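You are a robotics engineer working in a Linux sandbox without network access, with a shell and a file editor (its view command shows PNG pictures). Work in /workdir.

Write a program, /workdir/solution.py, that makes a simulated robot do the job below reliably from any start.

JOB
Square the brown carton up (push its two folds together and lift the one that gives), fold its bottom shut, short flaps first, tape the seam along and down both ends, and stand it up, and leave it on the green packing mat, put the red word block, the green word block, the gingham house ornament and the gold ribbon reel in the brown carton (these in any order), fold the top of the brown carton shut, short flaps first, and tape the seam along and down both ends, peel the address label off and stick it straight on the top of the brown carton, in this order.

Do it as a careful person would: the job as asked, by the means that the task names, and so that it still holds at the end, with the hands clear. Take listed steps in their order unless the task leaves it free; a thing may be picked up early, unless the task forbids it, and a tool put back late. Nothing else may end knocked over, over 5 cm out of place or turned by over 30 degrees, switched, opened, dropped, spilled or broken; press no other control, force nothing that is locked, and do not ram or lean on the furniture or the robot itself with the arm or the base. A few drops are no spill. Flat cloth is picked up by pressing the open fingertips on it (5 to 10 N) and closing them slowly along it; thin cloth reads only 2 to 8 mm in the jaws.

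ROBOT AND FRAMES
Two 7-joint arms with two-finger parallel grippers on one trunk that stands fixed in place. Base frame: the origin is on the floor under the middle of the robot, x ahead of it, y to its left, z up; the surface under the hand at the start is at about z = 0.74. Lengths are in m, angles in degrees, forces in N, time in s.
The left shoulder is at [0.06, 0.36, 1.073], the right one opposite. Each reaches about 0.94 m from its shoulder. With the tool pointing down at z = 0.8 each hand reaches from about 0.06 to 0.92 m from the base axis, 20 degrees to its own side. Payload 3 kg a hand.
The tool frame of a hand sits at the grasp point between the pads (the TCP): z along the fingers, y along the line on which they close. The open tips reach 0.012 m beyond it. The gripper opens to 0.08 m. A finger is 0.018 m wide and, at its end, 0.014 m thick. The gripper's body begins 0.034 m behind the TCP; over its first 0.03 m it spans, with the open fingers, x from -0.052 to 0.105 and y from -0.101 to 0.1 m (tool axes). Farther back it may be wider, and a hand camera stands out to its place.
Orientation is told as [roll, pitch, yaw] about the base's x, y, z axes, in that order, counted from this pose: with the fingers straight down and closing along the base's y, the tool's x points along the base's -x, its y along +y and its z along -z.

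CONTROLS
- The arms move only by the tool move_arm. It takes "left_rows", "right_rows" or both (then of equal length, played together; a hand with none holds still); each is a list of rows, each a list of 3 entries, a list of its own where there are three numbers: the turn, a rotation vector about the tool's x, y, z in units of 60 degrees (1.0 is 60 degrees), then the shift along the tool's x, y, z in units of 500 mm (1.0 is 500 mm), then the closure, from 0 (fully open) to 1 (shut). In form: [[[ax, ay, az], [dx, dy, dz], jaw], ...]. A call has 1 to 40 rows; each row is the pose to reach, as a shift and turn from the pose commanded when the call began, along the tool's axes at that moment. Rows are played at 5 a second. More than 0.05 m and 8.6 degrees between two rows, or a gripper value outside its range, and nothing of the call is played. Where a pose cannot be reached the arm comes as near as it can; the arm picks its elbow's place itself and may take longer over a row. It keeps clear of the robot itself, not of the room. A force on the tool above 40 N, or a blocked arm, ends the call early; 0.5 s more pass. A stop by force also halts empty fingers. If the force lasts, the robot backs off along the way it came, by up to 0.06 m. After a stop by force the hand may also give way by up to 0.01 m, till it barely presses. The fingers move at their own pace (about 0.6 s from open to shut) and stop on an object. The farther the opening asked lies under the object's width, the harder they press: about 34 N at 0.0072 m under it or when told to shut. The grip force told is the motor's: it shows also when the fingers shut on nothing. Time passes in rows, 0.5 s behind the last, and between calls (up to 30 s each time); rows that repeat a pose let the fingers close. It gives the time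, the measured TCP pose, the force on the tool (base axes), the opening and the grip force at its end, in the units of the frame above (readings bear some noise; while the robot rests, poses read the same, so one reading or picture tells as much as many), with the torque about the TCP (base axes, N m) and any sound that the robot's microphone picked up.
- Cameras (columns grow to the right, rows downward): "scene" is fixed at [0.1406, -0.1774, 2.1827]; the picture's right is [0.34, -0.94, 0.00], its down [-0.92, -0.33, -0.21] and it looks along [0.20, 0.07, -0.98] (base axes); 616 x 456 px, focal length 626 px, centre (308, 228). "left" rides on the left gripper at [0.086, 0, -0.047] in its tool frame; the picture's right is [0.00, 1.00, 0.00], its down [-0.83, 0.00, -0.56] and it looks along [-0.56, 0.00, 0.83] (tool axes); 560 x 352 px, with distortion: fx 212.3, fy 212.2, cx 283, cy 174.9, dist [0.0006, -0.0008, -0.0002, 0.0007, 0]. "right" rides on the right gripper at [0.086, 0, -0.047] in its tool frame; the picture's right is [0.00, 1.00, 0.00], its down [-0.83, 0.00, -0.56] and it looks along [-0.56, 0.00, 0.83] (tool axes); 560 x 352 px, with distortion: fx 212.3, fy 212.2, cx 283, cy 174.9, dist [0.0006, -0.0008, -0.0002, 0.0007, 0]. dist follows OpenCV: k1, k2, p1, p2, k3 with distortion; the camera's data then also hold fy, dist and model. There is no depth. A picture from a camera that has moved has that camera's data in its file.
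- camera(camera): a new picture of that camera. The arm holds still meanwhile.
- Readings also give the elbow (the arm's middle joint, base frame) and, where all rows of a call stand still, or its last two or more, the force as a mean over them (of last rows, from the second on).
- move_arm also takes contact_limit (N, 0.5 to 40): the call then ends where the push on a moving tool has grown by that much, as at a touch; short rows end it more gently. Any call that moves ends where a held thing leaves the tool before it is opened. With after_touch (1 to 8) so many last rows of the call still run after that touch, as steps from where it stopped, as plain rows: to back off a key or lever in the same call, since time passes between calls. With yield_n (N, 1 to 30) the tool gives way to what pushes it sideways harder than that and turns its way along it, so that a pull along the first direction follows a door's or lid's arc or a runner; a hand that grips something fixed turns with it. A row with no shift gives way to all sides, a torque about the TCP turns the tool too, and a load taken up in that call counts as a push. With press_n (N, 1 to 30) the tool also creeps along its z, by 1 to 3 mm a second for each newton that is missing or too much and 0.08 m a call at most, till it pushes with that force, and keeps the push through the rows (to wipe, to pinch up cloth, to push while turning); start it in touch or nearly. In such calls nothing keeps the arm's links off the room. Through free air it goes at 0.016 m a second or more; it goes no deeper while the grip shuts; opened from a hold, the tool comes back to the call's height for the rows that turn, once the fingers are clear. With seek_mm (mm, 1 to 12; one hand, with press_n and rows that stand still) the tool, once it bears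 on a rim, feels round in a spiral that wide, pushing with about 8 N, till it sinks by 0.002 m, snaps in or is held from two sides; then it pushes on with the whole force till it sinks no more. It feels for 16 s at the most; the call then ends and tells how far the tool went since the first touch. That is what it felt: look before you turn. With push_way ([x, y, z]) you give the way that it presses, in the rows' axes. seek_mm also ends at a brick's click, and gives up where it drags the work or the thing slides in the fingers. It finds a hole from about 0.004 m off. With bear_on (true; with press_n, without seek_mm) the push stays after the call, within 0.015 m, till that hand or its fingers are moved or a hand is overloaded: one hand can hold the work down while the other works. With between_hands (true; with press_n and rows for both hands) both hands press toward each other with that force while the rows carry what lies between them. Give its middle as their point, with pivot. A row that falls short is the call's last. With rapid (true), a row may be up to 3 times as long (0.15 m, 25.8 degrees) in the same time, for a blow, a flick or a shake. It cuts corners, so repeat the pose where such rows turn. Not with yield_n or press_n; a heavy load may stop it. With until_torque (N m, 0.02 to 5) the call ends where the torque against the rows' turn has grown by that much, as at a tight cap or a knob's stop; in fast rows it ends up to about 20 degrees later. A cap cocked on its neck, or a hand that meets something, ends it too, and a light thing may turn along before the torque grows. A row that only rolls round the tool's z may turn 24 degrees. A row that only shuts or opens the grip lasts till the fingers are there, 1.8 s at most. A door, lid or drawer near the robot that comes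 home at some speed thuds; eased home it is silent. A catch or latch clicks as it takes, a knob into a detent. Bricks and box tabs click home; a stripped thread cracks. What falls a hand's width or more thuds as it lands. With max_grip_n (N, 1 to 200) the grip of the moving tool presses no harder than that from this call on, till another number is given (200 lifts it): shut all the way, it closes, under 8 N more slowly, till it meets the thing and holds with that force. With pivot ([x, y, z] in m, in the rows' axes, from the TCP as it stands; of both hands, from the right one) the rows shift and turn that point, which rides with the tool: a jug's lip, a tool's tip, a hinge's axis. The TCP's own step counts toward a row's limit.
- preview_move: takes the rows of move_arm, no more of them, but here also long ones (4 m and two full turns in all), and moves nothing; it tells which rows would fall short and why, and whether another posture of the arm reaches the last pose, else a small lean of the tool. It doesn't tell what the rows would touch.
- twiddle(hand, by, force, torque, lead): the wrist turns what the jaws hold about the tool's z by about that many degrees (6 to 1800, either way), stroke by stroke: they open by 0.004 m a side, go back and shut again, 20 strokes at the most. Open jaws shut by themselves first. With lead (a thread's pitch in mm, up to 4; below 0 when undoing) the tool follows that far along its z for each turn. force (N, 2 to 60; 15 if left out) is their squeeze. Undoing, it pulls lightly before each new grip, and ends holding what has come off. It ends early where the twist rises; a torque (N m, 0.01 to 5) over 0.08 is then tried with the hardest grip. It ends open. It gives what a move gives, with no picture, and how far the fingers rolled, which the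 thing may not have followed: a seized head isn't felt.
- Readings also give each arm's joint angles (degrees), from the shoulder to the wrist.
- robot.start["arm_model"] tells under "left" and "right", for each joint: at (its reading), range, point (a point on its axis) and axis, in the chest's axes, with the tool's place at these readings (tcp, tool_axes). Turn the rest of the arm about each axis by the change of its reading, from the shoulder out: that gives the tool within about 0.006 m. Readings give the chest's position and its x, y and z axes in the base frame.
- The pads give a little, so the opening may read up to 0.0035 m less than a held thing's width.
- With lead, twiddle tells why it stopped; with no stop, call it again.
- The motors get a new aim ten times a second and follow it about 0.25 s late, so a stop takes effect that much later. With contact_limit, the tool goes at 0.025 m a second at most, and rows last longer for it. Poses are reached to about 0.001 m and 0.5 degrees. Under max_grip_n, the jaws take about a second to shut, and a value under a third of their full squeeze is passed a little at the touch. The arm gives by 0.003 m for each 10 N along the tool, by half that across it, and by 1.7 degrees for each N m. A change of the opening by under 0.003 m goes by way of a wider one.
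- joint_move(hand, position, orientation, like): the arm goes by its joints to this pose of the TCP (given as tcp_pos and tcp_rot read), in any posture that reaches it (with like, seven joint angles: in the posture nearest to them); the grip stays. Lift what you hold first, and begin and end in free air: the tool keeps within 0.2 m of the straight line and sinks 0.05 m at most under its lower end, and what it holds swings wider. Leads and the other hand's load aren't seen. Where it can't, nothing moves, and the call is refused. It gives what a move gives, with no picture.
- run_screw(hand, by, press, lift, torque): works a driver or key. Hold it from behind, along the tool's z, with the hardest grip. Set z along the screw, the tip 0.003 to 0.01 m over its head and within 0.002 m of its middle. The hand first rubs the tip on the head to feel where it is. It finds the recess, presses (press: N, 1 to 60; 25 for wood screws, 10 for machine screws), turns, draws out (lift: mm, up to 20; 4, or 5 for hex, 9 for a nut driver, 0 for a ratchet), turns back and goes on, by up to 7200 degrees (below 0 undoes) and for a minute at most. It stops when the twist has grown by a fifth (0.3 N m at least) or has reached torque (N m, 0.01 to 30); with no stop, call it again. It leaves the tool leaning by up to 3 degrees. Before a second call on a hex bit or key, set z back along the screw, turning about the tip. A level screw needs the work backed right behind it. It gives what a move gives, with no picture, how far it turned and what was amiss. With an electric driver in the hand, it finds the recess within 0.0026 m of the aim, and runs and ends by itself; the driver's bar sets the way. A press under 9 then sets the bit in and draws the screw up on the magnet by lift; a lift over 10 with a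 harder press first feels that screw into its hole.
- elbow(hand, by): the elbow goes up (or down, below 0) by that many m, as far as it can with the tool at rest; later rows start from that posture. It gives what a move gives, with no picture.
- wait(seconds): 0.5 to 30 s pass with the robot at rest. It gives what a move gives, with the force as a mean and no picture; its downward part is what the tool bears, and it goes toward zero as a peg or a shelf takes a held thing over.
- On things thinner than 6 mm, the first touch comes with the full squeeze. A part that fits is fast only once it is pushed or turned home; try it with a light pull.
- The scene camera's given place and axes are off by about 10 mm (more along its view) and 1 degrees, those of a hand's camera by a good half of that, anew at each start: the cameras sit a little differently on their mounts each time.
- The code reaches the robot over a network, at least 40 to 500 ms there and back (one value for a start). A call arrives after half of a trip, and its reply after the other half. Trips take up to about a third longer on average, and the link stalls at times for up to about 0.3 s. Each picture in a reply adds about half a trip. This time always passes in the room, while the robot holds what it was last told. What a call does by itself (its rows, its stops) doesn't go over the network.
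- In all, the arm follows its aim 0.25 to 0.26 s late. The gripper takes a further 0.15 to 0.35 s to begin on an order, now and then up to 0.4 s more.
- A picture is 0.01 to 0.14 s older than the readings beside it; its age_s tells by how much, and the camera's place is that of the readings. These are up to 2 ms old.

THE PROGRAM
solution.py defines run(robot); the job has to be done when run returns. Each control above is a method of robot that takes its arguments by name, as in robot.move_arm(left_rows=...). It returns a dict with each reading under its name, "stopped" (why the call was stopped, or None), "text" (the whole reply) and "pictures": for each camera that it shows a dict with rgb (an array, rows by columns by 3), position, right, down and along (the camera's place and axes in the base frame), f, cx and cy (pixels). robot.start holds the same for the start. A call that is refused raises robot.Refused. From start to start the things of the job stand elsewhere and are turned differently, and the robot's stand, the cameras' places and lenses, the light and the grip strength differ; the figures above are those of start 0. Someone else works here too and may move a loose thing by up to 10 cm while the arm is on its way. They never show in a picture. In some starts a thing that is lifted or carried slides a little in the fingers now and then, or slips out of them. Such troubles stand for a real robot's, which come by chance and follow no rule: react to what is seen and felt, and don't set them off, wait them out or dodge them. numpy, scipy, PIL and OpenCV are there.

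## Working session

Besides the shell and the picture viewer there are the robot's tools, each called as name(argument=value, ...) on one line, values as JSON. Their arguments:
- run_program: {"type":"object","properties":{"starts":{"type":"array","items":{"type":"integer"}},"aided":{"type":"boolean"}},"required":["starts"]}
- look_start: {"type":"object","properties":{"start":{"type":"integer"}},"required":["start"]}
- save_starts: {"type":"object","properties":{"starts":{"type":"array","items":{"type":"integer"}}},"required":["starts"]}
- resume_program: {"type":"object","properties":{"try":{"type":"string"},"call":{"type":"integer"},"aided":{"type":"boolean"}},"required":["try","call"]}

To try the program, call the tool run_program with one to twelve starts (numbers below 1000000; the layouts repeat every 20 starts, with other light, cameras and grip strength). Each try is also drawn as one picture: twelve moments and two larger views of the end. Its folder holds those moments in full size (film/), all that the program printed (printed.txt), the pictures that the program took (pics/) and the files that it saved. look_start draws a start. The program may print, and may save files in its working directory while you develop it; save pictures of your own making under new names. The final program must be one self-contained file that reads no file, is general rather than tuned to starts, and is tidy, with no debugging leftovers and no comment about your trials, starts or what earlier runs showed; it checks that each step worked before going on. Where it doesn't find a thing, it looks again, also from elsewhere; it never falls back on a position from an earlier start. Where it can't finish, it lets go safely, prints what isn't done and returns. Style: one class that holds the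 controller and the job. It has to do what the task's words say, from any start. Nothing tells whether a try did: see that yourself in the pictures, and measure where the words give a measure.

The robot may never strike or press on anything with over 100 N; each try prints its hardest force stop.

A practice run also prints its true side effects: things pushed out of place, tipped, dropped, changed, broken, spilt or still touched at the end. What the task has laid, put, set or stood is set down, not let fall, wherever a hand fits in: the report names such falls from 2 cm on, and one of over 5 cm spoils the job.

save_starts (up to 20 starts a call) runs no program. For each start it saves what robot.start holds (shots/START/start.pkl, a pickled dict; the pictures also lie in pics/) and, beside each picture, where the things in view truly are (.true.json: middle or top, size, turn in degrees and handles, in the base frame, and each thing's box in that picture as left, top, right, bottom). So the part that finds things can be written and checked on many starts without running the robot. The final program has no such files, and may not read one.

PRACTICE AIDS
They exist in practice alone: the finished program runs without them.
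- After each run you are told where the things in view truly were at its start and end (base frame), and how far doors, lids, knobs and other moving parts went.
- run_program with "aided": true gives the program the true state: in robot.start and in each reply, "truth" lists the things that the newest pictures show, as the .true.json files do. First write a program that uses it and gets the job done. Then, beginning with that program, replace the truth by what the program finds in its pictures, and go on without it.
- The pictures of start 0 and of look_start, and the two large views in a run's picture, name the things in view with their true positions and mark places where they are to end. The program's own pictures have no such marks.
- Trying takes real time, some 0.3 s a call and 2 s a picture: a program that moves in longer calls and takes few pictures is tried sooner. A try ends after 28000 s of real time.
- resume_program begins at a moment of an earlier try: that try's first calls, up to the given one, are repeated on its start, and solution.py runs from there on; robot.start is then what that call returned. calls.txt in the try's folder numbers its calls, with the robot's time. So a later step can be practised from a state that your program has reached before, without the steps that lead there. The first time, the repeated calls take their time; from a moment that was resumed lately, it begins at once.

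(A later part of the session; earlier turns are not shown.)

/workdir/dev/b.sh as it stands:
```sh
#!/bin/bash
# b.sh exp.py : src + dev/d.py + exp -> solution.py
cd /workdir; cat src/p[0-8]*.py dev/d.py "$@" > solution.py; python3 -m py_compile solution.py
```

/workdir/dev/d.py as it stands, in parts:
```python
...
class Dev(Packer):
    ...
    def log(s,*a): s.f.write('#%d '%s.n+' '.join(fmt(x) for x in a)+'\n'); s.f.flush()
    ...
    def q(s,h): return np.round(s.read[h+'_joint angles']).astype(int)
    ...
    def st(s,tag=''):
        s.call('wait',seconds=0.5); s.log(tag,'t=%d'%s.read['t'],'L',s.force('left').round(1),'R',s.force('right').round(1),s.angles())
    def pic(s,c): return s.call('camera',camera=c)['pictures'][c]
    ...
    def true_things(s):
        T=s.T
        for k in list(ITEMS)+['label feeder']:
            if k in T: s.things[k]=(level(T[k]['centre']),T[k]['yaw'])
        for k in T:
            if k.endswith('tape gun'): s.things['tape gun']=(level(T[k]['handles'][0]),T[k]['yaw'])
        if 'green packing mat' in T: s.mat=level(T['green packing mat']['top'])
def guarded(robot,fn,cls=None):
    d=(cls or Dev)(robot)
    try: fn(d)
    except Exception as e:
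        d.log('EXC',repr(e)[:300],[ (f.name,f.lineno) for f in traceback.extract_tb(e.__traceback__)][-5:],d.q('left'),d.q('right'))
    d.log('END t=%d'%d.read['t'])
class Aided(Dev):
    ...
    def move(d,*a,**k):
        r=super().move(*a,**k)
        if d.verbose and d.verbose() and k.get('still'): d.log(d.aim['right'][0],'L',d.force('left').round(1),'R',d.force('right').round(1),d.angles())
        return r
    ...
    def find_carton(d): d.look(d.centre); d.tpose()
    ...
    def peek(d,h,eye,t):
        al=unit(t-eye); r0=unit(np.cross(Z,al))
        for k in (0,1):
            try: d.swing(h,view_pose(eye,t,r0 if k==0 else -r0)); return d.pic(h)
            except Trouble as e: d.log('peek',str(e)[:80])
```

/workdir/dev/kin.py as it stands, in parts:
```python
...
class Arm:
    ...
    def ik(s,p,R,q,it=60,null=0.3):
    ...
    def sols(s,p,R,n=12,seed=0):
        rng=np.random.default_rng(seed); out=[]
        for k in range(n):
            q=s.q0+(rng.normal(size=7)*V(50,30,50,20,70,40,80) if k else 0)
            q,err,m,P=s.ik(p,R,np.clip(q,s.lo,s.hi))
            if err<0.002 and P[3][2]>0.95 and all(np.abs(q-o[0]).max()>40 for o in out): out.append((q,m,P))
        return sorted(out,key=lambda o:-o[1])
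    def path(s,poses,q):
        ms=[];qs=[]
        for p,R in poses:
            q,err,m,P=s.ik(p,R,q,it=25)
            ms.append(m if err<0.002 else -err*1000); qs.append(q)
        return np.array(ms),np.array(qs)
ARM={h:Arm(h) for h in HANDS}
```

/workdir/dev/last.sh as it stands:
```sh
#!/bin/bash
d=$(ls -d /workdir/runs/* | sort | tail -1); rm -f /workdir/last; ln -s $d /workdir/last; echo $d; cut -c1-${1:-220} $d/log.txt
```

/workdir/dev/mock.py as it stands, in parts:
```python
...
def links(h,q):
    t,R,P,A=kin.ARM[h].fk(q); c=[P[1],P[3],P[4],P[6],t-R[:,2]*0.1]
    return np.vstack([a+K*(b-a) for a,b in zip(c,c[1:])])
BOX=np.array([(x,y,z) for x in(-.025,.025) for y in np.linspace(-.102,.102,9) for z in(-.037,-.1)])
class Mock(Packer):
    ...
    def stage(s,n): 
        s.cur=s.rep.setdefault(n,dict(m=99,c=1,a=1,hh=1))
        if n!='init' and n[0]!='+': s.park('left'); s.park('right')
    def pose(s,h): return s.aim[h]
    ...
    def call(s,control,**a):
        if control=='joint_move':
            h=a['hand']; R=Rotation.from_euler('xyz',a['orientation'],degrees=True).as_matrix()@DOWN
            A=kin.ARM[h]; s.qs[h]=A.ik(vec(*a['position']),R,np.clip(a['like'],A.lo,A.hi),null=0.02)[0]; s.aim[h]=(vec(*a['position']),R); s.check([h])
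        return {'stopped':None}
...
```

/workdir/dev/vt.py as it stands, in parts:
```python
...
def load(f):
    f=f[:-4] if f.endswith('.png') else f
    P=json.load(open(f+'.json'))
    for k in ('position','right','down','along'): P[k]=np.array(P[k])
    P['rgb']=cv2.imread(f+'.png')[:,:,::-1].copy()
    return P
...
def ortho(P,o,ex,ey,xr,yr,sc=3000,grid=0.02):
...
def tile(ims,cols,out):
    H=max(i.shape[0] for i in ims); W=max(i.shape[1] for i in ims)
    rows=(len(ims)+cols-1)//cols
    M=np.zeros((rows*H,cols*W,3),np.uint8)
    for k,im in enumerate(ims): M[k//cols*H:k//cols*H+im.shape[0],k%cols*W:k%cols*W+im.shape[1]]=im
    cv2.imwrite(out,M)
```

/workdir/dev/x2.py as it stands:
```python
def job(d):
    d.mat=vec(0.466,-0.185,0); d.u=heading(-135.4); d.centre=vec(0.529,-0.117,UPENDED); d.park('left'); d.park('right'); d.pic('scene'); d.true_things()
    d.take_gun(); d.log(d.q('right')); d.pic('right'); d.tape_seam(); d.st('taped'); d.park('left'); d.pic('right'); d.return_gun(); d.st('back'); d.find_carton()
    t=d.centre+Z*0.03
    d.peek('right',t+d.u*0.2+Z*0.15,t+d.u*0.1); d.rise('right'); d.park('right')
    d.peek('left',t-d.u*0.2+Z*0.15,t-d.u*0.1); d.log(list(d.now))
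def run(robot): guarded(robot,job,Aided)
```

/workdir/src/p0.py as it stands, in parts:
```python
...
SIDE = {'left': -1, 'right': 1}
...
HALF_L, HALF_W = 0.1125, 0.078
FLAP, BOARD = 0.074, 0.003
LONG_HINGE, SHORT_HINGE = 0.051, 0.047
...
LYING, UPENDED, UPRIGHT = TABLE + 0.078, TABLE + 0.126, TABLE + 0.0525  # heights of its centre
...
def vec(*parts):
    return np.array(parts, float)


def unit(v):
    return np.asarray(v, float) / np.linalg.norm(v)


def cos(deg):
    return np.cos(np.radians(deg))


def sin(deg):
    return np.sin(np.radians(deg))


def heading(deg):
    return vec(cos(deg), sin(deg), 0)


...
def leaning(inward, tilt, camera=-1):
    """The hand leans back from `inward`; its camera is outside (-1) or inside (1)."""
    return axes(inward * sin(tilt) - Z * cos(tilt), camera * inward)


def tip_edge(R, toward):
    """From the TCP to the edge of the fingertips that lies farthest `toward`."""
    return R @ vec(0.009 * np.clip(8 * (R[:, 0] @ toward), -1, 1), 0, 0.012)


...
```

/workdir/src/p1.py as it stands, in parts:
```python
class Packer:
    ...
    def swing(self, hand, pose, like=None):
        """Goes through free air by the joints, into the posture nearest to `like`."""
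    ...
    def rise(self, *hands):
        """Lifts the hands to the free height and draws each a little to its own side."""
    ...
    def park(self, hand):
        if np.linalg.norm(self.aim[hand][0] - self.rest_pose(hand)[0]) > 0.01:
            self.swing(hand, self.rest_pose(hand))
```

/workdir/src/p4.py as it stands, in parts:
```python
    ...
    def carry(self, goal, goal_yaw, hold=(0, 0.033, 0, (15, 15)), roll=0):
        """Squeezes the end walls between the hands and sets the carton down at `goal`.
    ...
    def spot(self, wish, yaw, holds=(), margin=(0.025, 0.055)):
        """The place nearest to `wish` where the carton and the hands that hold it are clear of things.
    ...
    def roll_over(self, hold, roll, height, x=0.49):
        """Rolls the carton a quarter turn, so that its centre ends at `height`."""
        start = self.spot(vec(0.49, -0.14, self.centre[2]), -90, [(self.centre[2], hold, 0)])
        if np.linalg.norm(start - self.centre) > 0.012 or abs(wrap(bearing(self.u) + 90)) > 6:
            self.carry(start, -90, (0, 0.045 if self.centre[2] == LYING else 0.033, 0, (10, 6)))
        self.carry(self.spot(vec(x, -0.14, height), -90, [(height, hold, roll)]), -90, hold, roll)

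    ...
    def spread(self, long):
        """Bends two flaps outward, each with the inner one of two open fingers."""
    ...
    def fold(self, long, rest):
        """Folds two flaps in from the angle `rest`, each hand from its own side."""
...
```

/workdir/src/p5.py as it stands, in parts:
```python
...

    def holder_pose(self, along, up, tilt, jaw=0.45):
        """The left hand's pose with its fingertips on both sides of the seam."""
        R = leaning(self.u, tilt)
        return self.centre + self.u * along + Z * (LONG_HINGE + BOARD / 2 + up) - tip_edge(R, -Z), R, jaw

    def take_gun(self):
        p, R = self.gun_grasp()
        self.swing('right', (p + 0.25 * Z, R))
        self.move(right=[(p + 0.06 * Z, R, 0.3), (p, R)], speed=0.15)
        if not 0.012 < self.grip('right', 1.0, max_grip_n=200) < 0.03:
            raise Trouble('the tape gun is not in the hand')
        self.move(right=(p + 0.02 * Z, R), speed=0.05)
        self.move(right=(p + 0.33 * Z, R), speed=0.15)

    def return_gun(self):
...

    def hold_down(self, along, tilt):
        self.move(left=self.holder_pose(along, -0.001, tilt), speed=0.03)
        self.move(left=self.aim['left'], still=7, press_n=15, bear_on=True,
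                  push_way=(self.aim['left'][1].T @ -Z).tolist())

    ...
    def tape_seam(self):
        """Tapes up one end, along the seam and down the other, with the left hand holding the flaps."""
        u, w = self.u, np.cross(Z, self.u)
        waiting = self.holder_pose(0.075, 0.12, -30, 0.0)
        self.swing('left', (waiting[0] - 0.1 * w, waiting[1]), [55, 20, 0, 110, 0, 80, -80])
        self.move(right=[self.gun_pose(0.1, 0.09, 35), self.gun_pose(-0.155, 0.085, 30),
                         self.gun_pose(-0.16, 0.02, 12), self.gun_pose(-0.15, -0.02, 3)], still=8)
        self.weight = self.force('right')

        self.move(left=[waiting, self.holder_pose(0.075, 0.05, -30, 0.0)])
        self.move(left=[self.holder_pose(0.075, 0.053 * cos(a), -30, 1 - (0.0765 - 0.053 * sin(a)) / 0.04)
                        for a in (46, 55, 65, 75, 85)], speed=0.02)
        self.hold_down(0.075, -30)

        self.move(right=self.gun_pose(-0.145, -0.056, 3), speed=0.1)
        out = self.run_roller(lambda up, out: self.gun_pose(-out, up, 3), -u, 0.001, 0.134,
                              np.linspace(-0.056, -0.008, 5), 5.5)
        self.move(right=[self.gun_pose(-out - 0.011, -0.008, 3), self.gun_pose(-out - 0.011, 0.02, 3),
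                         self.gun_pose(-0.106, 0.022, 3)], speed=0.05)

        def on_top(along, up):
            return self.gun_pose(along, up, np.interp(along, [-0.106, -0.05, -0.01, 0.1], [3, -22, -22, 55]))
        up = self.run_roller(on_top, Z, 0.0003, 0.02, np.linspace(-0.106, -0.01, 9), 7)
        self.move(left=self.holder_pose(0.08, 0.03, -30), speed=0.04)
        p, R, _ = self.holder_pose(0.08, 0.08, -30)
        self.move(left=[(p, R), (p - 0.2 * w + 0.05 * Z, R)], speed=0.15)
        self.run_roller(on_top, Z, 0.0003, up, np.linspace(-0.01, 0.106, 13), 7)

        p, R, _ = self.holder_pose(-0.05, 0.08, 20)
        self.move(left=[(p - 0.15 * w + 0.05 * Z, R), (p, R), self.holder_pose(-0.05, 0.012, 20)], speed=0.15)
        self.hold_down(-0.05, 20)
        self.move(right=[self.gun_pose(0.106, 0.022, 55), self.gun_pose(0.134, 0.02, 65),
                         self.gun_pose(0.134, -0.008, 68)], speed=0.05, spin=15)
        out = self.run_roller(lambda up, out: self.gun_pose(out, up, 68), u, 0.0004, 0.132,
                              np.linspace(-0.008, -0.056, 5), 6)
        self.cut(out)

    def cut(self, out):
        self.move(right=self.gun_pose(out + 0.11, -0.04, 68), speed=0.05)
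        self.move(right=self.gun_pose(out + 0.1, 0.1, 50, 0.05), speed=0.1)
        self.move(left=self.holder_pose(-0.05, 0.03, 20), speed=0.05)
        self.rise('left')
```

```bash
cd /workdir && python3 - <<'E'
s=open('src/p5.py').read()
a=s.index("    def holder_pose"); b=s.index("    def take_gun")
s=s[:a]+'''    def holder_pose(self, along, angle=90, up=0.0):
        """The left hand's pose with a fingertip on each long flap, the flaps folded in by `angle`.

        The fingers stand aslant across the seam, so that the hand can lean away from the other arm.
        """
        w = np.cross(Z, self.u)
        finger = w * (HALF_W - BOARD / 2 - 0.058 * sin(angle)) + self.u * (0.02 if along > 0 else 0)
        R = leaning(unit(np.cross(Z, finger)) * np.sign(along), 30 if along > 0 else 20, -np.sign(along))
        tips = self.centre + self.u * along + Z * (LONG_HINGE + BOARD / 2 + 0.058 * cos(angle) + up)
        return tips - tip_edge(R, -Z), R, max(1 - np.linalg.norm(finger) / 0.04, 0)

'''+s[b:]
s=s.replace('''    def hold_down(self, along, tilt):
        self.move(left=self.holder_pose(along, -0.001, tilt), speed=0.03)''','''    def hold_down(self, along):
        self.move(left=self.holder_pose(along, 90, -0.001), speed=0.03)''')
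s=s.replace('''        waiting = self.holder_pose(0.075, 0.12, -30, 0.0)
        self.swing('left', (waiting[0] - 0.1 * w, waiting[1]), [55, 20, 0, 110, 0, 80, -80])
''','''        p, R, jaw = self.holder_pose(0.072, 44, 0.045)
        self.swing('left', (p - 0.17 * w + 0.03 * Z, R))
''')
s=s.replace('''        self.move(left=[waiting, self.holder_pose(0.075, 0.05, -30, 0.0)])
        self.move(left=[self.holder_pose(0.075, 0.053 * cos(a), -30, 1 - (0.0765 - 0.053 * sin(a)) / 0.04)
                        for a in (46, 55, 65, 75, 85)], speed=0.02)
        self.hold_down(0.075, -30)
''','''        self.move(left=[(p - 0.07 * w, R, jaw), (p, R), self.holder_pose(0.072, 44, 0.012)], speed=0.12)
        self.move(left=[self.holder_pose(0.072, angle) for angle in range(44, 90, 7)], speed=0.02)
        self.hold_down(0.072)
''')
s=s.replace('''        self.move(left=self.holder_pose(0.08, 0.03, -30), speed=0.04)
        p, R, _ = self.holder_pose(0.08, 0.08, -30)
''','''        self.move(left=self.holder_pose(0.072, 90, 0.02), speed=0.04)
        p, R, _ = self.holder_pose(0.072, 90, 0.05)
''')
s=s.replace('''        p, R, _ = self.holder_pose(-0.05, 0.08, 20)
        self.move(left=[(p - 0.15 * w + 0.05 * Z, R), (p, R), self.holder_pose(-0.05, 0.012, 20)], speed=0.15)
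        self.hold_down(-0.05, 20)
''','''        p, R, jaw = self.holder_pose(-0.05, 90, 0.06)
        self.move(left=[(p - 0.15 * w + 0.05 * Z, R, jaw), (p, R), self.holder_pose(-0.05, 90, 0.012)], speed=0.15)
        self.hold_down(-0.05)
''')
s=s.replace("self.holder_pose(-0.05, 0.03, 20)","self.holder_pose(-0.05, 90, 0.03)")
open('src/p5.py','w').write(s)
s=open('dev/mock.py').read()
s=s.replace('''c=[P[1],P[3],P[4],P[6],t-R[:,2]*0.1]
    return np.vstack([a+K*(b-a) for a,b in zip(c,c[1:])])''','''e=P[1]+A[2]*np.sign(A[2]@(P[3]-P[1]))*0.316; f=P[4]-A[4]*np.sign(A[4]@(P[4]-P[3]))*0.3
    segs=[(P[1],P[1]+(e-P[1])*0.8),(P[3]-0.05*A[3],P[3]+0.05*A[3]),(f,P[4]),(P[4]-0.04*A[5],P[4]+0.04*A[5]),(t-R[:,2]*0.12,t-R[:,2]*0.25)]
    return np.vstack([a+K*(b-a) for a,b in segs])''')
s=s.replace("A=kin.ARM[h]; s.qs[h]=A.ik(vec(*a['position']),R,np.clip(a['like'],A.lo,A.hi),null=0.02)[0];","A=kin.ARM[h]; q,err=A.ik(vec(*a['position']),R,np.clip(a['like'],A.lo,A.hi),null=0.02)[:2]\n            if err>0.002: q=min([o[0] for o in A.sols(vec(*a['position']),R)]+[q+1000],key=lambda q:np.linalg.norm(q-a['like']))\n            s.qs[h]=q;")
open('dev/mock.py','w').write(s)
E
cat > dev/m2.py <<'E'
from mock import *
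ql=vec(69,10,-8,109,-29,72,-62); qr=vec(-5,49,37,62,34,97,68)
print('guard',np.linalg.norm(links('left',ql)[:,None]-links('right',qr)[None],axis=-1).min())
class M2(Mock):
    def force(s,h): return s.u*SIDE[h]*5
    def grip(s,h,j,**k): s.jaw[h]=j; return 0.02
    def run_roller(s,pose,normal,gain,offset,stations,push):
        s.move(right=[pose(x,offset-0.008) for x in stations]); s.stage('+aft%d'%len(s.rep)); return offset-0.008
def one(c):
    yaw,x,y,z=c
    d=M2(0); d.things={'tape gun':d.things['tape gun']}; d.u=heading(-90); d.centre=vec(.5,-.14,z); d.skip=('tape gun',)
    d.stage('turn'); d.carry(vec(x,y,z),yaw); d.stage('long'); d.fold(True,-43)
    d.stage('take'); d.take_gun(); d.stage('+in'); d.tape_seam(); d.stage('+ret'); d.return_gun()
    return ' '.join('%s %d/%d/%d'%(k.strip('+'),r['m'],r['a']*1000,r['hh']*1000) for k,r in d.rep.items() if k not in('init','take'))
import multiprocessing as mp
C=[(yaw,x,y,z) for yaw in(-135,-145,-155) for x,y in((.53,-.12),(.56,-.12),(.53,-.17)) for z in(UPENDED,UPRIGHT)]
with mp.Pool(2) as p:
    for c,r in zip(C,p.map(one,C)): print(c[:3],'%.2f'%c[3],r)
E
dev/b.sh dev/x2.py; cd dev; OMP_NUM_THREADS=1 python3 m2.py
```

```text
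guard 0.11059537818105983
(-135, 0.53, -0.12) 0.87 turn 10/286/162 long 25/209/32 in 18/85/96 aft5 26/111/134 aft6 27/152/115 aft7 23/376/155 aft8 21/463/240 ret 19/466/323
(-135, 0.53, -0.12) 0.79 turn 8/268/162 long 19/209/32 in 10/113/96 aft5 34/155/134 aft6 17/186/115 aft7 23/369/155 aft8 22/456/240 ret 19/448/329
(-135, 0.56, -0.12) 0.87 turn 15/286/162 long 29/209/32 in 20/63/96 aft5 -24/63/134 aft6 -2007/71/115 aft7 -1300/174/155 aft8 -1402/174/240 ret -1265/289/325
(-135, 0.56, -0.12) 0.79 turn 13/270/162 long 21/209/32 in 13/73/96 aft5 -128/50/134 aft6 -1901/58/115 aft7 -1755/468/155 aft8 -1890/489/240 ret -1869/518/331
(-135, 0.53, -0.17) 0.87 turn 8/286/162 long 31/209/32 in 17/70/96 aft5 31/107/134 aft6 27/138/115 aft7 28/354/155 aft8 27/463/240 ret 19/446/305
(-135, 0.53, -0.17) 0.79 turn 7/263/162 long 23/209/32 in 11/110/96 aft5 38/157/134 aft6 19/167/115 aft7 28/378/155 aft8 28/465/240 ret 19/446/311
(-145, 0.53, -0.12) 0.87 turn 8/280/162 long 27/209/32 in 28/141/88 aft5 27/185/134 aft6 15/211/115 aft7 9/368/155 aft8 5/427/240 ret 19/454/316
(-145, 0.53, -0.12) 0.79 turn 5/268/162 long 20/209/32 in 19/165/88 aft5 34/218/134 aft6 13/240/115 aft7 9/362/155 aft8 6/438/240 ret 19/443/322
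(-145, 0.56, -0.12) 0.87 turn 12/280/162 long 31/209/32 in 31/120/88 aft5 21/140/134 aft6 19/186/115 aft7 13/369/155 aft8 8/459/240 ret 19/469/320
(-145, 0.56, -0.12) 0.79 turn 10/269/162 long 23/209/32 in 22/136/88 aft5 29/174/134 aft6 18/213/115 aft7 13/364/155 aft8 10/462/240 ret 19/462/325
(-145, 0.53, -0.17) 0.87 turn 6/285/162 long 31/209/32 in 27/118/88 aft5 31/168/134 aft6 19/189/115 aft7 14/375/155 aft8 12/451/240 ret 19/451/300
(-145, 0.53, -0.17) 0.79 turn 4/266/162 long 23/209/32 in 19/150/88 aft5 37/207/134 aft6 17/223/115 aft7 14/370/155 aft8 13/457/240 ret 19/448/312
(-155, 0.53, -0.12) 0.87 turn 7/272/162 long 30/209/32 in 26/200/88 aft5 27/252/134 aft6 3/269/115 aft7 -48/345/155 aft8 -54/225/240 ret 23/283/307
(-155, 0.53, -0.12) 0.79 turn 3/267/162 long 26/209/32 in 20/219/88 aft5 33/278/134 aft6 2/293/115 aft7 -48/356/155 aft8 -111/236/240 ret 19/278/313
(-155, 0.56, -0.12) 0.87 turn -3/272/162 long 31/209/32 in 30/182/88 aft5 24/224/134 aft6 7/250/115 aft7 -7/363/155 aft8 -68/263/240 ret 20/314/311
(-155, 0.56, -0.12) 0.79 turn 8/268/162 long 29/209/32 in 25/197/88 aft5 31/248/134 aft6 7/272/115 aft7 0/359/155 aft8 -69/373/240 ret 20/390/316
(-155, 0.53, -0.17) 0.87 turn -3/277/162 long 31/209/32 in 29/172/88 aft5 30/227/134 aft6 6/242/115 aft7 0/368/155 aft8 -32/344/240 ret 20/373/293
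(-155, 0.53, -0.17) 0.79 turn 2/265/162 long 28/209/32 in 23/197/88 aft5 36/259/134 aft6 5/272/115 aft7 0/364/155 aft8 -18/413/240 ret 20/424/304
```

```bash
cd /workdir && cat dev/x1.py; cat > dev/x2.py <<'E'
def job(d):
    d.mat=vec(0.466,-0.185,0); d.u=heading(-90); d.centre=vec(0.49,-0.14,UPENDED); d.park('left'); d.park('right'); d.pic('scene'); d.true_things(); d.find_carton()
    d.fold(False,0); d.st('shorts'); d.find_carton(); d.carry(d.spot(vec(.54,-.13,UPENDED),-145,margin=(.03,.02)),-145); d.find_carton(); d.fold(True,-43); d.find_carton(); d.park('right'); d.st('RESUME')
    d.take_gun(); d.log(d.q('right')); d.pic('right'); d.tape_seam(); d.st('taped'); d.park('left'); d.pic('right'); d.return_gun(); d.st('back'); d.find_carton()
    t=d.centre+Z*0.03
    d.peek('right',t+d.u*0.2+Z*0.15,t+d.u*0.1); d.rise('right'); d.park('right')
    d.peek('left',t-d.u*0.2+Z*0.15,t-d.u*0.1); d.log(list(d.now))
def run(robot): guarded(robot,job,Aided)
E
dev/b.sh dev/x2.py
```

```text
def job(d):
    down=lambda x,y: view_pose(vec(x,y,1.2),vec(x,y,0),Y)
    d.move(down(0.46,0.12),down(0.46,-0.38)); d.log(d.q('left'),d.q('right'))
    d.pic('left'); d.pic('right'); d.true_things()
    tg={'left':d.mat+vec(0.03,0.28,TABLE),'right':d.mat+vec(0,-0.22,TABLE)}
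    def place(h,yaw,back,z):
        yaw=yaw*SIDE[h]
        return view_pose(tg[h]-heading(yaw)*back+Z*z,tg[h],heading(yaw+90))
    for st in ((70,0.1,0.34),(0,0.14,0.3),(-60,0.1,0.34)):
        d.move_both(place,[st]); d.log(d.q('left'),d.q('right')); d.pic('left'); d.pic('right')
    d.park(*HANDS); d.pic('scene')
def run(robot): guarded(robot,job)
```

resume_program(try="039_start0", call=134, aided=true)

```text
start 0: the program ran to its end; ended at 611 s after 153 calls; force stops 0; side effects: none; picture: runs/043_start0/film.png
truly, at the start (base frame, m): green packing mat top [0.466, -0.185, 0.74], turned -90.0 degrees; red word block middle [0.48, 0.197, 0.758], turned 6.0 degrees; brown carton inside top [0.416, -0.161, 0.818], turned -80.0 degrees; green word block middle [0.363, 0.28, 0.758], turned -130.0 degrees; gingham house ornament middle [0.381, 0.039, 0.751], turned -166.0 degrees; gold ribbon reel middle [0.38, 0.152, 0.754], turned 53.0 degrees; address label middle [0.611, 0.14, 0.815], turned -110.0 degrees; label feeder middle [0.647, 0.127, 0.777], turned -110.0 degrees; brown carton back top flap middle [0.574, -0.286, 0.751], turned to 0.0 degrees (shut 90.0, open 0.0); brown carton back wall middle [0.486, -0.301, 0.751], turned to 178.0 degrees (shut 90.0, open 0.0); red tape gun middle [0.491, -0.519, 0.769], turned 24.0 degrees; brown carton back bottom flap middle [0.399, -0.316, 0.751], turned to 0.0 degrees (shut 90.0, open 0.0); brown carton front top flap middle [0.548, -0.138, 0.742], turned to 0.0 degrees (shut 90.0, open 0.0); carton leaflet middle [0.868, -0.276, 0.873], turned -83.0 degrees; brown carton left top flap middle [0.538, -0.104, 0.748], turned to 0.0 degrees (shut 90.0, open 0.0); brown carton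 left wall middle [0.454, -0.119, 0.748], turned to 2.0 degrees (shut 90.0, open 0.0)
truly, at the end (base frame, m): brown carton middle [0.498, -0.066, 0.866], turned -146.0 degrees; green packing mat top [0.466, -0.185, 0.74], turned -90.0 degrees; red word block middle [0.48, 0.197, 0.758], turned 6.0 degrees; brown carton inside top [0.541, -0.13, 0.911], turned -146.0 degrees; green word block middle [0.363, 0.28, 0.758], turned -130.0 degrees; gingham house ornament middle [0.381, 0.039, 0.751], turned -166.0 degrees; gold ribbon reel middle [0.38, 0.152, 0.754], turned 53.0 degrees; address label middle [0.611, 0.14, 0.815], turned -110.0 degrees; brown carton left bottom flap middle [0.601, -0.089, 0.912], turned to 92.5 degrees (shut 90.0, open 0.0); brown carton left wall middle [0.633, -0.068, 0.866], turned to 89.7 degrees (shut 90.0, open 0.0); brown carton front bottom flap middle [0.519, -0.098, 0.917], turned to 90.5 degrees (shut 90.0, open 0.0); brown carton back bottom flap middle [0.562, -0.162, 0.917], turned to 90.5 degrees (shut 90.0, open 0.0); brown carton back wall middle [0.583, -0.194, 0.866], turned to 90.3 degrees (shut 90.0, open 0.0); brown carton right bottom flap middle [0.479, -0.171, 0.912], turned to 92.4 degrees (shut 90.0, open 0.0); brown carton left top flap middle [0.633, -0.068, 0.782], turned to 0.0 degrees (shut 90.0, open 0.0); brown carton right wall middle [0.448, -0.192, 0.866], turned to 89.7 degrees (shut 90.0, open 0.0)
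truly, parts that move: brown carton back top flap turns from 90 (shut) to 0 (open) degrees: 0 at the start, 0 to 1.4 on the way, 1 at the end; brown carton back wall turns from 90 (shut) to 0 (open) degrees: 178 at the start, 90 to 178 on the way, 90.3 at the end; brown carton back bottom flap turns from 90 (shut) to 0 (open) degrees: 0 at the start, -40.8 to 90.5 on the way, 90.5 at the end; brown carton front top flap turns from 90 (shut) to 0 (open) degrees: 0 at the start, 0 to 1.2 on the way, 0.7 at the end; brown carton left top flap turns from 90 (shut) to 0 (open) degrees: 0 at the start, 0 to 0 on the way, 0 at the end; brown carton left wall turns from 90 (shut) to 0 (open) degrees: 2 at the start, 2 to 90 on the way, 89.7 at the end; brown carton front bottom flap turns from 90 (shut) to 0 (open) degrees: -43.3 at the start, -56.1 to 90.5 on the way, 90.5 at the end; brown carton left bottom flap turns from 90 (shut) to 0 (open) degrees: 0 at the start, 0 to 152.7 on the way, 92.5 at the end
```

```bash
cd /workdir; dev/last.sh 300; ls last
```

```text
/workdir/runs/043_start0
#4 true [0.498,-0.153,0.866] -94.004 off [8.263,-12.668,0.] spread 5.3 bbf=-40 bw=92 fbf=-43 ftf=0 lw=87 rbf=0 rw=87
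#13 shorts t=294 L [-0.2,0.,0.] R [-0.1,0.2,0.1] bbf=-40 bw=91 fbf=-43 lbf=91 lw=88 rbf=92 rw=88
#16 true [0.498,-0.151,0.866] -92.862 off [-0.582,1.504,0.] spread 3.4 bbf=-40 bw=91 fbf=-43 ftf=0 lbf=91 lw=88 rbf=92 rw=88
#31 true [0.539,-0.129,0.866] -145.196 off [-0.667,1.037,0.] spread 1.7 bbf=-40 bw=90 fbf=-43 ftf=0 lbf=90 lw=89 rbf=92 rw=89
#42 true [0.539,-0.129,0.866] -145.196 off [-0.8,-0.2,0.] spread 1.5 bbf=48 bw=91 fbf=47 ftf=0 lbf=90 lw=89 rbf=92 rw=89
#44 RESUME t=370 L [0.2,0.1,0.5] R [-0.2,0.,0.2] bbf=48 fbf=47 lbf=90 lw=89 rbf=92 rw=89
#49 [-31,-27,-1,146,27,50,-71]
#66  ! heard: rip
#67  ! heard: rip
#68  ! heard: rip
#69 roller 0.1 -0.0 -0.2 0.2 2.5 3.2 4.0 5.1 4.9 4.9 4.7 5.4 bbf=90 bw=90 fbf=90 lbf=90 rbf=92 rw=89 [-5,35,23,78,48,93,61]
#69   offset 0.118 0.022
#78  ! heard: rip
#79  ! heard: rip
#81  ! heard: rip
#84  ! heard: rip
#87  ! heard: rip
#89  ! heard: rip
#90 roller 0.3 -0.1 -0.2 0.1 -0.0 0.1 1.4 6.1 8.9 7.0 5.0 4.1 6.4 6.6 4.9 6.6 5.2 6.2 8.9 6.3 bbf=90 bw=90 fbf=90 lbf=92 rbf=92 rw=89 [-3,40,21,72,44,106,86]
#90   offset 0.004 0.022
#95  ! heard: rip
#97  ! heard: rip
#99  ! heard: rip
#102  ! heard: rip
#104  ! heard: rip
#106  ! heard: rip
#108 roller 5.6 7.1 8.2 9.8 10.5 9.8 7.2 4.9 7.1 9.7 6.8 6.8 6.5 5.8 7.1 6.8 bbf=90 fbf=90 ftf=1 lbf=92 rbf=92 rw=89 [-25,-22,4,158,56,104,-23]
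#108   offset 0.006 0.022
#121  ! heard: rip
#123  ! heard: rip
#127  ! heard: rip
#131 roller -0.2 0.3 0.2 -0.1 -0.0 0.2 2.4 2.8 5.0 5.8 5.0 4.6 7.1 5.0 4.9 4.7 4.7 6.4 7.2 bbf=90 bw=90 fbf=90 lbf=92 lw=89 rbf=92 [-25,-6,-2,162,51,96,-50]
#131   offset 0.115 0.022
#132  ! heard: snap
#136 taped t=576 L [-0.2,0.2,-0.2] R [0.2,0.,-4.1] bbf=90 bw=90 fbf=90 lbf=92 lw=89 rbf=92 rw=89
#145 back t=596 L [-0.,-0.3,-0.3] R [-0.2,-0.1,0.2] fbf=90 ftf=0 lbf=92 lw=89 rbf=92
#147 true [0.541,-0.13,0.866] -145.993 off [2.025,-0.72,0.] spread 1.2 bbf=90 bw=90 fbf=90 ftf=0 lbf=92 lw=89 rbf=92 rw=89
#153 ['brown carton', 'green packing mat', 'red word block', 'brown carton inside', 'green word block', 'gingham house ornament', 'gold ribbon reel', 'address label', 'brown carton left bottom flap', 'brown carton left wall', 'brown carton front bottom flap', 'brown carton back bottom flap', 'brown 
#153 END t=610
calls.txt
film
film.png
log.txt
p002_scene.json
p002_scene.png
p004_right.json
p004_right.png
p016_right.json
p016_right.png
p031_right.json
p031_right.png
p042_right.json
p042_right.png
p050_right.json
p050_right.png
p138_right.json
p138_right.png
p147_right.json
p147_right.png
p149_right.json
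p149_right.png
p153_left.json
p153_left.png
pics
printed.txt
solution.py
truth.jsonl
```

```bash
cd /workdir; dev/m 2 1.5 p138_right.png p147_right.png p149_right.png p153_left.png
```

```text
(no output)
```

View /workdir/view/a.png

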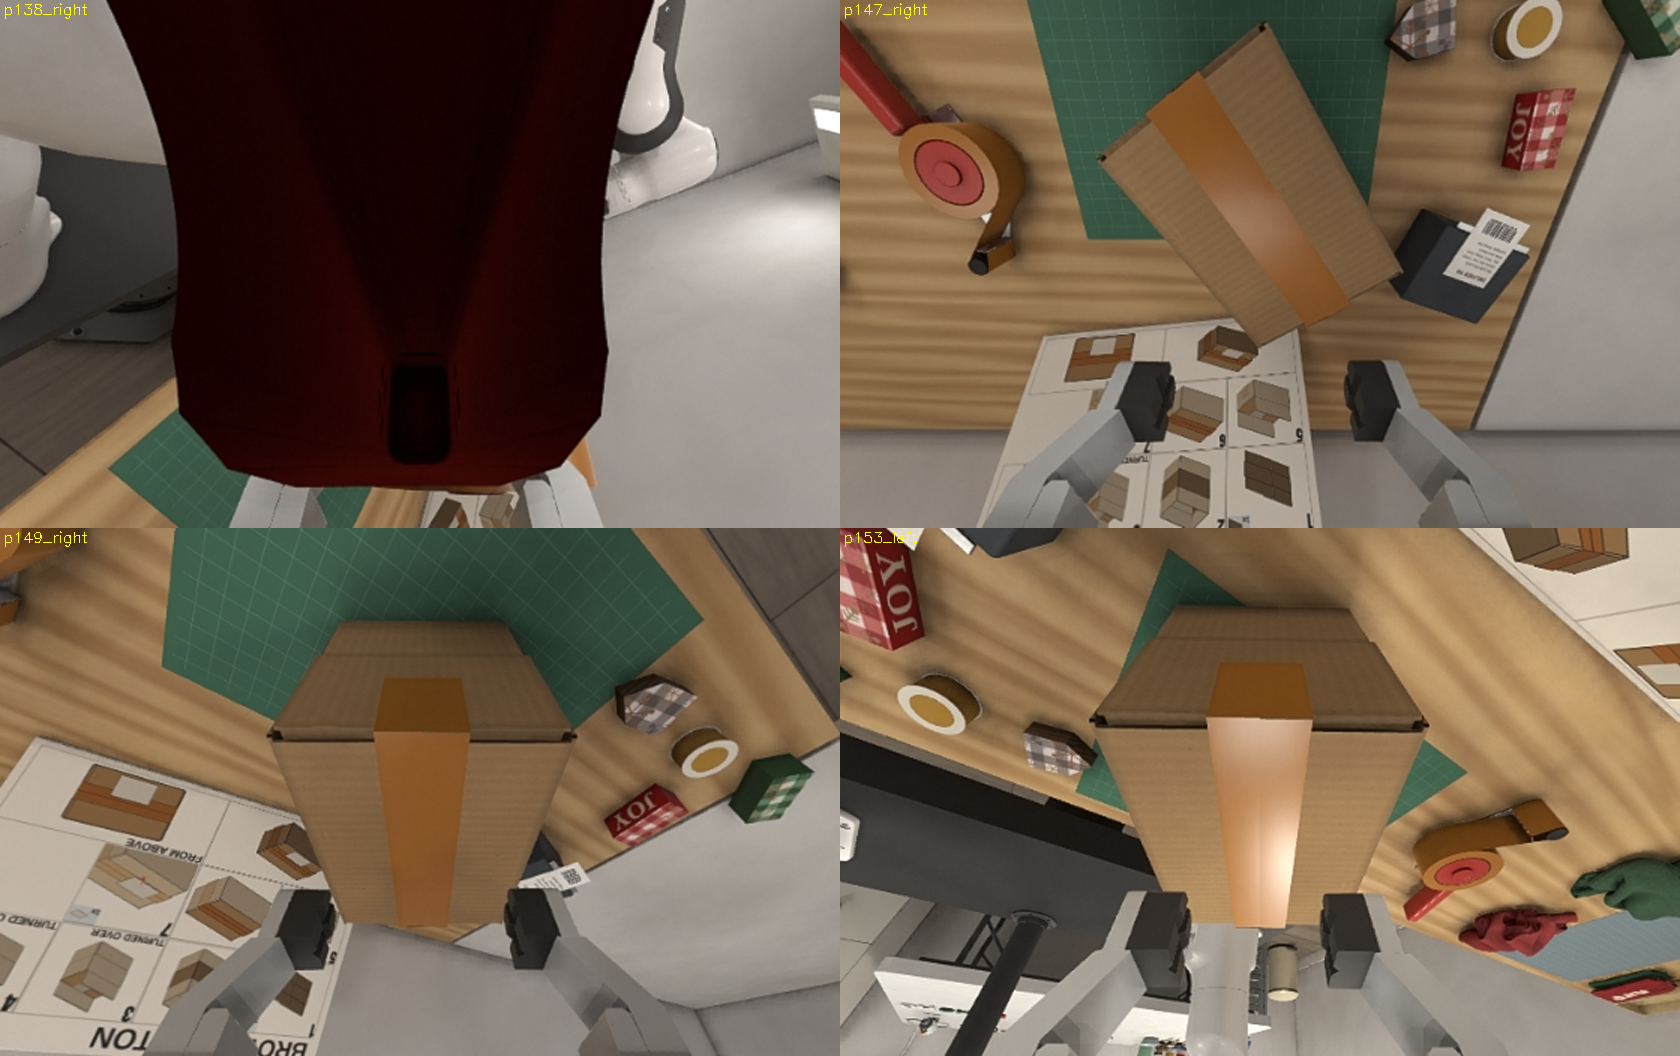

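```bash
cd /workdir && python3 - <<'E'
import sys; sys.path.insert(0,'dev')
from vt import *
C=np.array([.541,-.13,.866]); a=np.radians(-146); u=np.array([np.cos(a),np.sin(a),0]); Z=np.array([0,0,1.]); w=np.cross(Z,u)
ims=[ortho(load('last/p149_right'),C+u*.1125+Z*.0525,w,Z,(-.09,.09),(-.11,.01)),ortho(load('last/p153_left'),C-u*.1125+Z*.0525,w,Z,(-.09,.09),(-.11,.01)),ortho(load('last/p147_right'),C+Z*.0525,u,w,(-.13,.13),(-.09,.09),2000)]
tile(ims,3,'view/a.png')
E
cat > dev/x3.py <<'E'
def job(d):
    d.mat=vec(0.466,-0.185,0); d.u=heading(-146); d.centre=vec(0.541,-0.13,UPENDED); d.park('left'); d.park('right'); d.pic('scene'); d.true_things(); d.find_carton()
    d.roll_over((0.05,0.025,62,(38,36)),-90,LYING); d.log(d.q('left'),d.q('right')); d.find_carton()
    d.roll_over((0.025,0.053,60,(38,27)),-90,UPRIGHT,0.52); d.log(d.q('left'),d.q('right')); d.find_carton()
    d.spread(True); d.find_carton(); d.spread(False); d.find_carton(); d.park('right'); d.pic('scene')
def run(robot): guarded(robot,job,Aided)
E
dev/b.sh dev/x3.py
```

```text
(no output)
```

View /workdir/view/a.png

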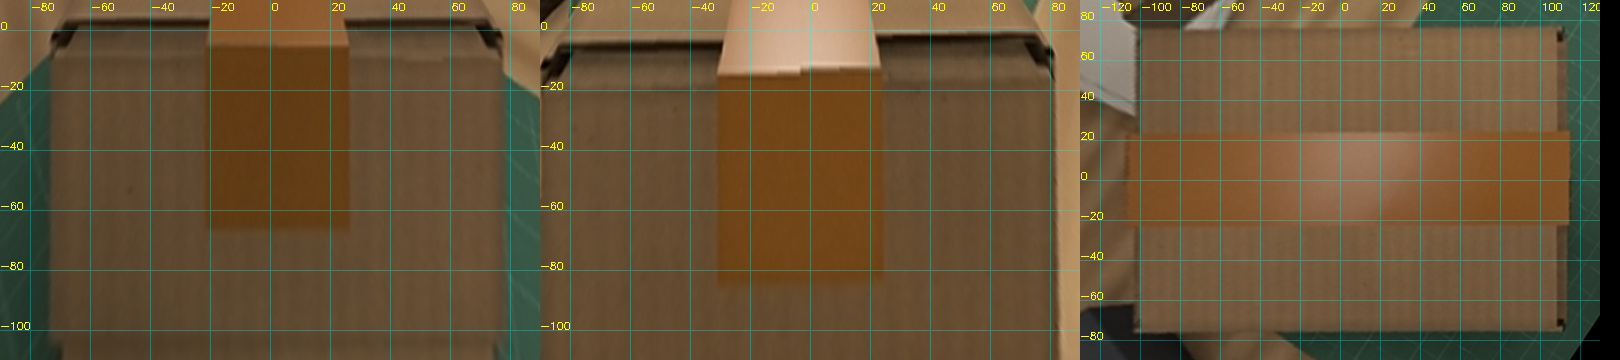

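resume_program(try="043_start0", call=279, aided=true)

```text
start 0: the program ran to its end; ended at 756 s after 70 calls; force stops 0; side effects: none; picture: runs/044_start0/film.png
truly, at the start (base frame, m): green packing mat top [0.466, -0.185, 0.74], turned -90.0 degrees; red word block middle [0.48, 0.197, 0.758], turned 6.0 degrees; brown carton inside top [0.416, -0.161, 0.818], turned -80.0 degrees; green word block middle [0.363, 0.28, 0.758], turned -130.0 degrees; gingham house ornament middle [0.381, 0.039, 0.751], turned -166.0 degrees; gold ribbon reel middle [0.38, 0.152, 0.754], turned 53.0 degrees; address label middle [0.611, 0.14, 0.815], turned -110.0 degrees; label feeder middle [0.647, 0.127, 0.777], turned -110.0 degrees; brown carton back top flap middle [0.574, -0.286, 0.751], turned to 0.0 degrees (shut 90.0, open 0.0); brown carton back wall middle [0.486, -0.301, 0.751], turned to 178.0 degrees (shut 90.0, open 0.0); red tape gun middle [0.491, -0.519, 0.769], turned 24.0 degrees; brown carton back bottom flap middle [0.399, -0.316, 0.751], turned to 0.0 degrees (shut 90.0, open 0.0); brown carton front top flap middle [0.548, -0.138, 0.742], turned to 0.0 degrees (shut 90.0, open 0.0); carton leaflet middle [0.868, -0.276, 0.873], turned -83.0 degrees; brown carton left top flap middle [0.538, -0.104, 0.748], turned to 0.0 degrees (shut 90.0, open 0.0); brown carton left wall middle [0.454, -0.119, 0.748], turned to 2.0 degrees (shut 90.0, open 0.0)
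truly, at the end (base frame, m): brown carton middle [0.6, -0.156, 0.792], turned -96.0 degrees; red word block middle [0.48, 0.197, 0.758], turned 6.0 degrees; brown carton inside top [0.523, -0.148, 0.748], turned -96.0 degrees; green word block middle [0.363, 0.28, 0.758], turned -130.0 degrees; gingham house ornament middle [0.381, 0.039, 0.751], turned -166.0 degrees; gold ribbon reel middle [0.38, 0.152, 0.754], turned 53.0 degrees; address label middle [0.611, 0.14, 0.815], turned -110.0 degrees; red tape gun middle [0.494, -0.518, 0.769], turned 24.0 degrees; brown carton left top flap middle [0.537, -0.009, 0.864], turned to -48.5 degrees (shut 90.0, open 0.0); brown carton right top flap middle [0.509, -0.288, 0.864], turned to -48.8 degrees (shut 90.0, open 0.0); label feeder middle [0.647, 0.127, 0.777], turned -110.0 degrees; brown carton left wall middle [0.534, -0.037, 0.792], turned to 89.7 degrees (shut 90.0, open 0.0); brown carton right wall middle [0.512, -0.26, 0.792], turned to 89.7 degrees (shut 90.0, open 0.0); brown carton back top flap middle [0.418, -0.138, 0.869], turned to -47.8 degrees (shut 90.0, open 0.0); red t-shirt middle [0.427, -0.862, 0.762], its own corners (two of the hem, then the upper outer ends) [[0.483, -0.817, 0.756], [0.48, -0.849, 0.741], [0.423, -0.834, 0.741], [0.48, -0.966, 0.741]], the middle of its top edge [0.392, -0.878, 0.744], 23% lying open
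truly, parts that move: brown carton back top flap turns from 90 (shut) to 0 (open) degrees: 0 at the start, -85.3 to 1.4 on the way, -47.8 at the end; brown carton back wall turns from 90 (shut) to 0 (open) degrees: 178 at the start, 90 to 178 on the way, 90.3 at the end; brown carton back bottom flap turns from 90 (shut) to 0 (open) degrees: 0 at the start, -40.8 to 90.5 on the way, 90.1 at the end; brown carton front top flap turns from 90 (shut) to 0 (open) degrees: 0 at the start, -82.9 to 1.2 on the way, -46.3 at the end; brown carton left top flap turns from 90 (shut) to 0 (open) degrees: 0 at the start, -86.4 to 1.5 on the way, -48.5 at the end; brown carton left wall turns from 90 (shut) to 0 (open) degrees: 2 at the start, 2 to 90 on the way, 89.7 at the end; brown carton front bottom flap turns from 90 (shut) to 0 (open) degrees: -43.3 at the start, -56.1 to 90.5 on the way, 90.3 at the end; brown carton left bottom flap turns from 90 (shut) to 0 (open) degrees: 0 at the start, 0 to 152.7 on the way, 90 at the end
```

```bash
cd /workdir; dev/last.sh 300; ls last | tr '\n' ' '
```

```text
/workdir/runs/044_start0
#4 true [0.541,-0.13,0.866] -145.993 off [-0.464,0.158,0.] spread 1.2 bbf=90 bw=90 fbf=90 ftf=0 lbf=92 lw=89 rbf=92 rw=89
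#28 [28,-7,3,142,59,38,-104] [-16,-15,3,147,41,64,-127]
#31 true [0.49,-0.15,0.818] -90.000 off [-0.286,-0.,0.] spread 1.0 bbf=90 btf=1 bw=90 fbf=90 lbf=91 lw=89 rbf=91 rw=89
#43 [52,-3,-20,142,61,35,-109] [-7,-14,0,150,34,53,-120]
#46 true [0.521,-0.144,0.792] -91.146 off [1.097,1.494,0.] spread 1.3 bbf=90 btf=0 bw=90 ftf=0 ltf=1 lw=89 rtf=0 rw=89
#57 true [0.524,-0.148,0.792] -95.711 off [3.127,-4.616,0.] spread 1.2 bbf=90 btf=-47 bw=90 ftf=-46 ltf=1 lw=89 rtf=0 rw=89
#68 true [0.523,-0.149,0.792] -95.768 off [-1.002,-0.415,0.] spread 1.1 bbf=90 btf=-47 bw=90 ftf=-46 ltf=-48 lw=89 rtf=-48 rw=89
#70 END t=755
calls.txt film film.png log.txt p002_scene.json p002_scene.png p004_right.json p004_right.png p031_right.json p031_right.png p046_right.json p046_right.png p057_right.json p057_right.png p068_right.json p068_right.png p070_scene.json p070_scene.png pics printed.txt solution.py truth.jsonl 
```

```bash
cd /workdir; dev/m 2 1.4 p031_right.png p046_right.png p068_right.png p070_scene.png; python3 - <<'E'
import json
T=json.load(open('/workdir/last/p070_scene.json'))['truth']
for k in T:
    if 'carton' not in k or 'inside' in k: print(k,{a:b for a,b in T[k].items() if a not in('name','box')})
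E
cat shots/0/pics/000_scene.true.json | python3 -c "
import json,sys
d=json.load(sys.stdin); d=d if isinstance(d,list) else d.get('things',d)
for t in d:
    if 'goal' in str(t) or 'label' in t.get('name',''): print(t)"
```

```text
green packing mat {'top': [0.466, -0.185, 0.74], 'size': [0.4, 0.32], 'yaw': -90.0}
red word block {'centre': [0.48, 0.197, 0.758], 'size': [0.085, 0.04, 0.036], 'yaw': 6.0, 'tilt': 0, 'foot_top_z': [0.74, 0.776]}
brown carton inside {'top': [0.523, -0.148, 0.748], 'size': [0.208, 0.138], 'yaw': -96.0}
green word block {'centre': [0.363, 0.28, 0.758], 'size': [0.085, 0.04, 0.036], 'yaw': -130.0, 'tilt': 0, 'foot_top_z': [0.74, 0.776]}
gingham house ornament {'centre': [0.381, 0.039, 0.751], 'size': [0.05, 0.068, 0.022], 'yaw': -166.0, 'tilt': 0, 'foot_top_z': [0.74, 0.762]}
gold ribbon reel {'centre': [0.38, 0.152, 0.754], 'size': [0.054, 0.054, 0.028], 'yaw': 53.0, 'tilt': 0, 'foot_top_z': [0.74, 0.768]}
address label {'centre': [0.611, 0.14, 0.815], 'size': [0.06, 0.09, 0.0], 'yaw': -110.0, 'tilt': 0, 'foot_top_z': [0.814, 0.816]}
red tape gun {'centre': [0.494, -0.518, 0.769], 'size': [0.307, 0.125, 0.058], 'yaw': 24.0, 'tilt': 0, 'foot_top_z': [0.74, 0.798], 'handles': [[0.416, -0.571, 0.769]]}
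label feeder {'centre': [0.647, 0.127, 0.777], 'size': [0.12, 0.118, 0.075], 'yaw': -110.0, 'tilt': 0, 'foot_top_z': [0.74, 0.815]}
red t-shirt {'centre': [0.427, -0.862, 0.762], 'corners': [[0.319, -0.845, 0.748], [0.445, -0.969, 0.753], [0.533, -0.917, 0.75], [0.428, -0.772, 0.766]], 'top_z': 0.801, 'own_corners': [[0.483, -0.817, 0.756], [0.48, -0.849, 0.741], [0.423, -0.834, 0.741], [0.48, -0.966, 0.741]], 'lies_open': 0.23, 'neck': [0.392, -0.878, 0.744]}
{'name': 'address label', 'centre': [0.611, 0.14, 0.815], 'size': [0.06, 0.09, 0.0], 'yaw': -110.0, 'tilt': 0, 'foot_top_z': [0.814, 0.816], 'box': [225, 114, 270, 157]}
{'name': 'label feeder', 'centre': [0.647, 0.127, 0.777], 'size': [0.12, 0.118, 0.075], 'yaw': -110.0, 'tilt': 0, 'foot_top_z': [0.74, 0.815], 'box': [225, 92, 294, 165]}
```

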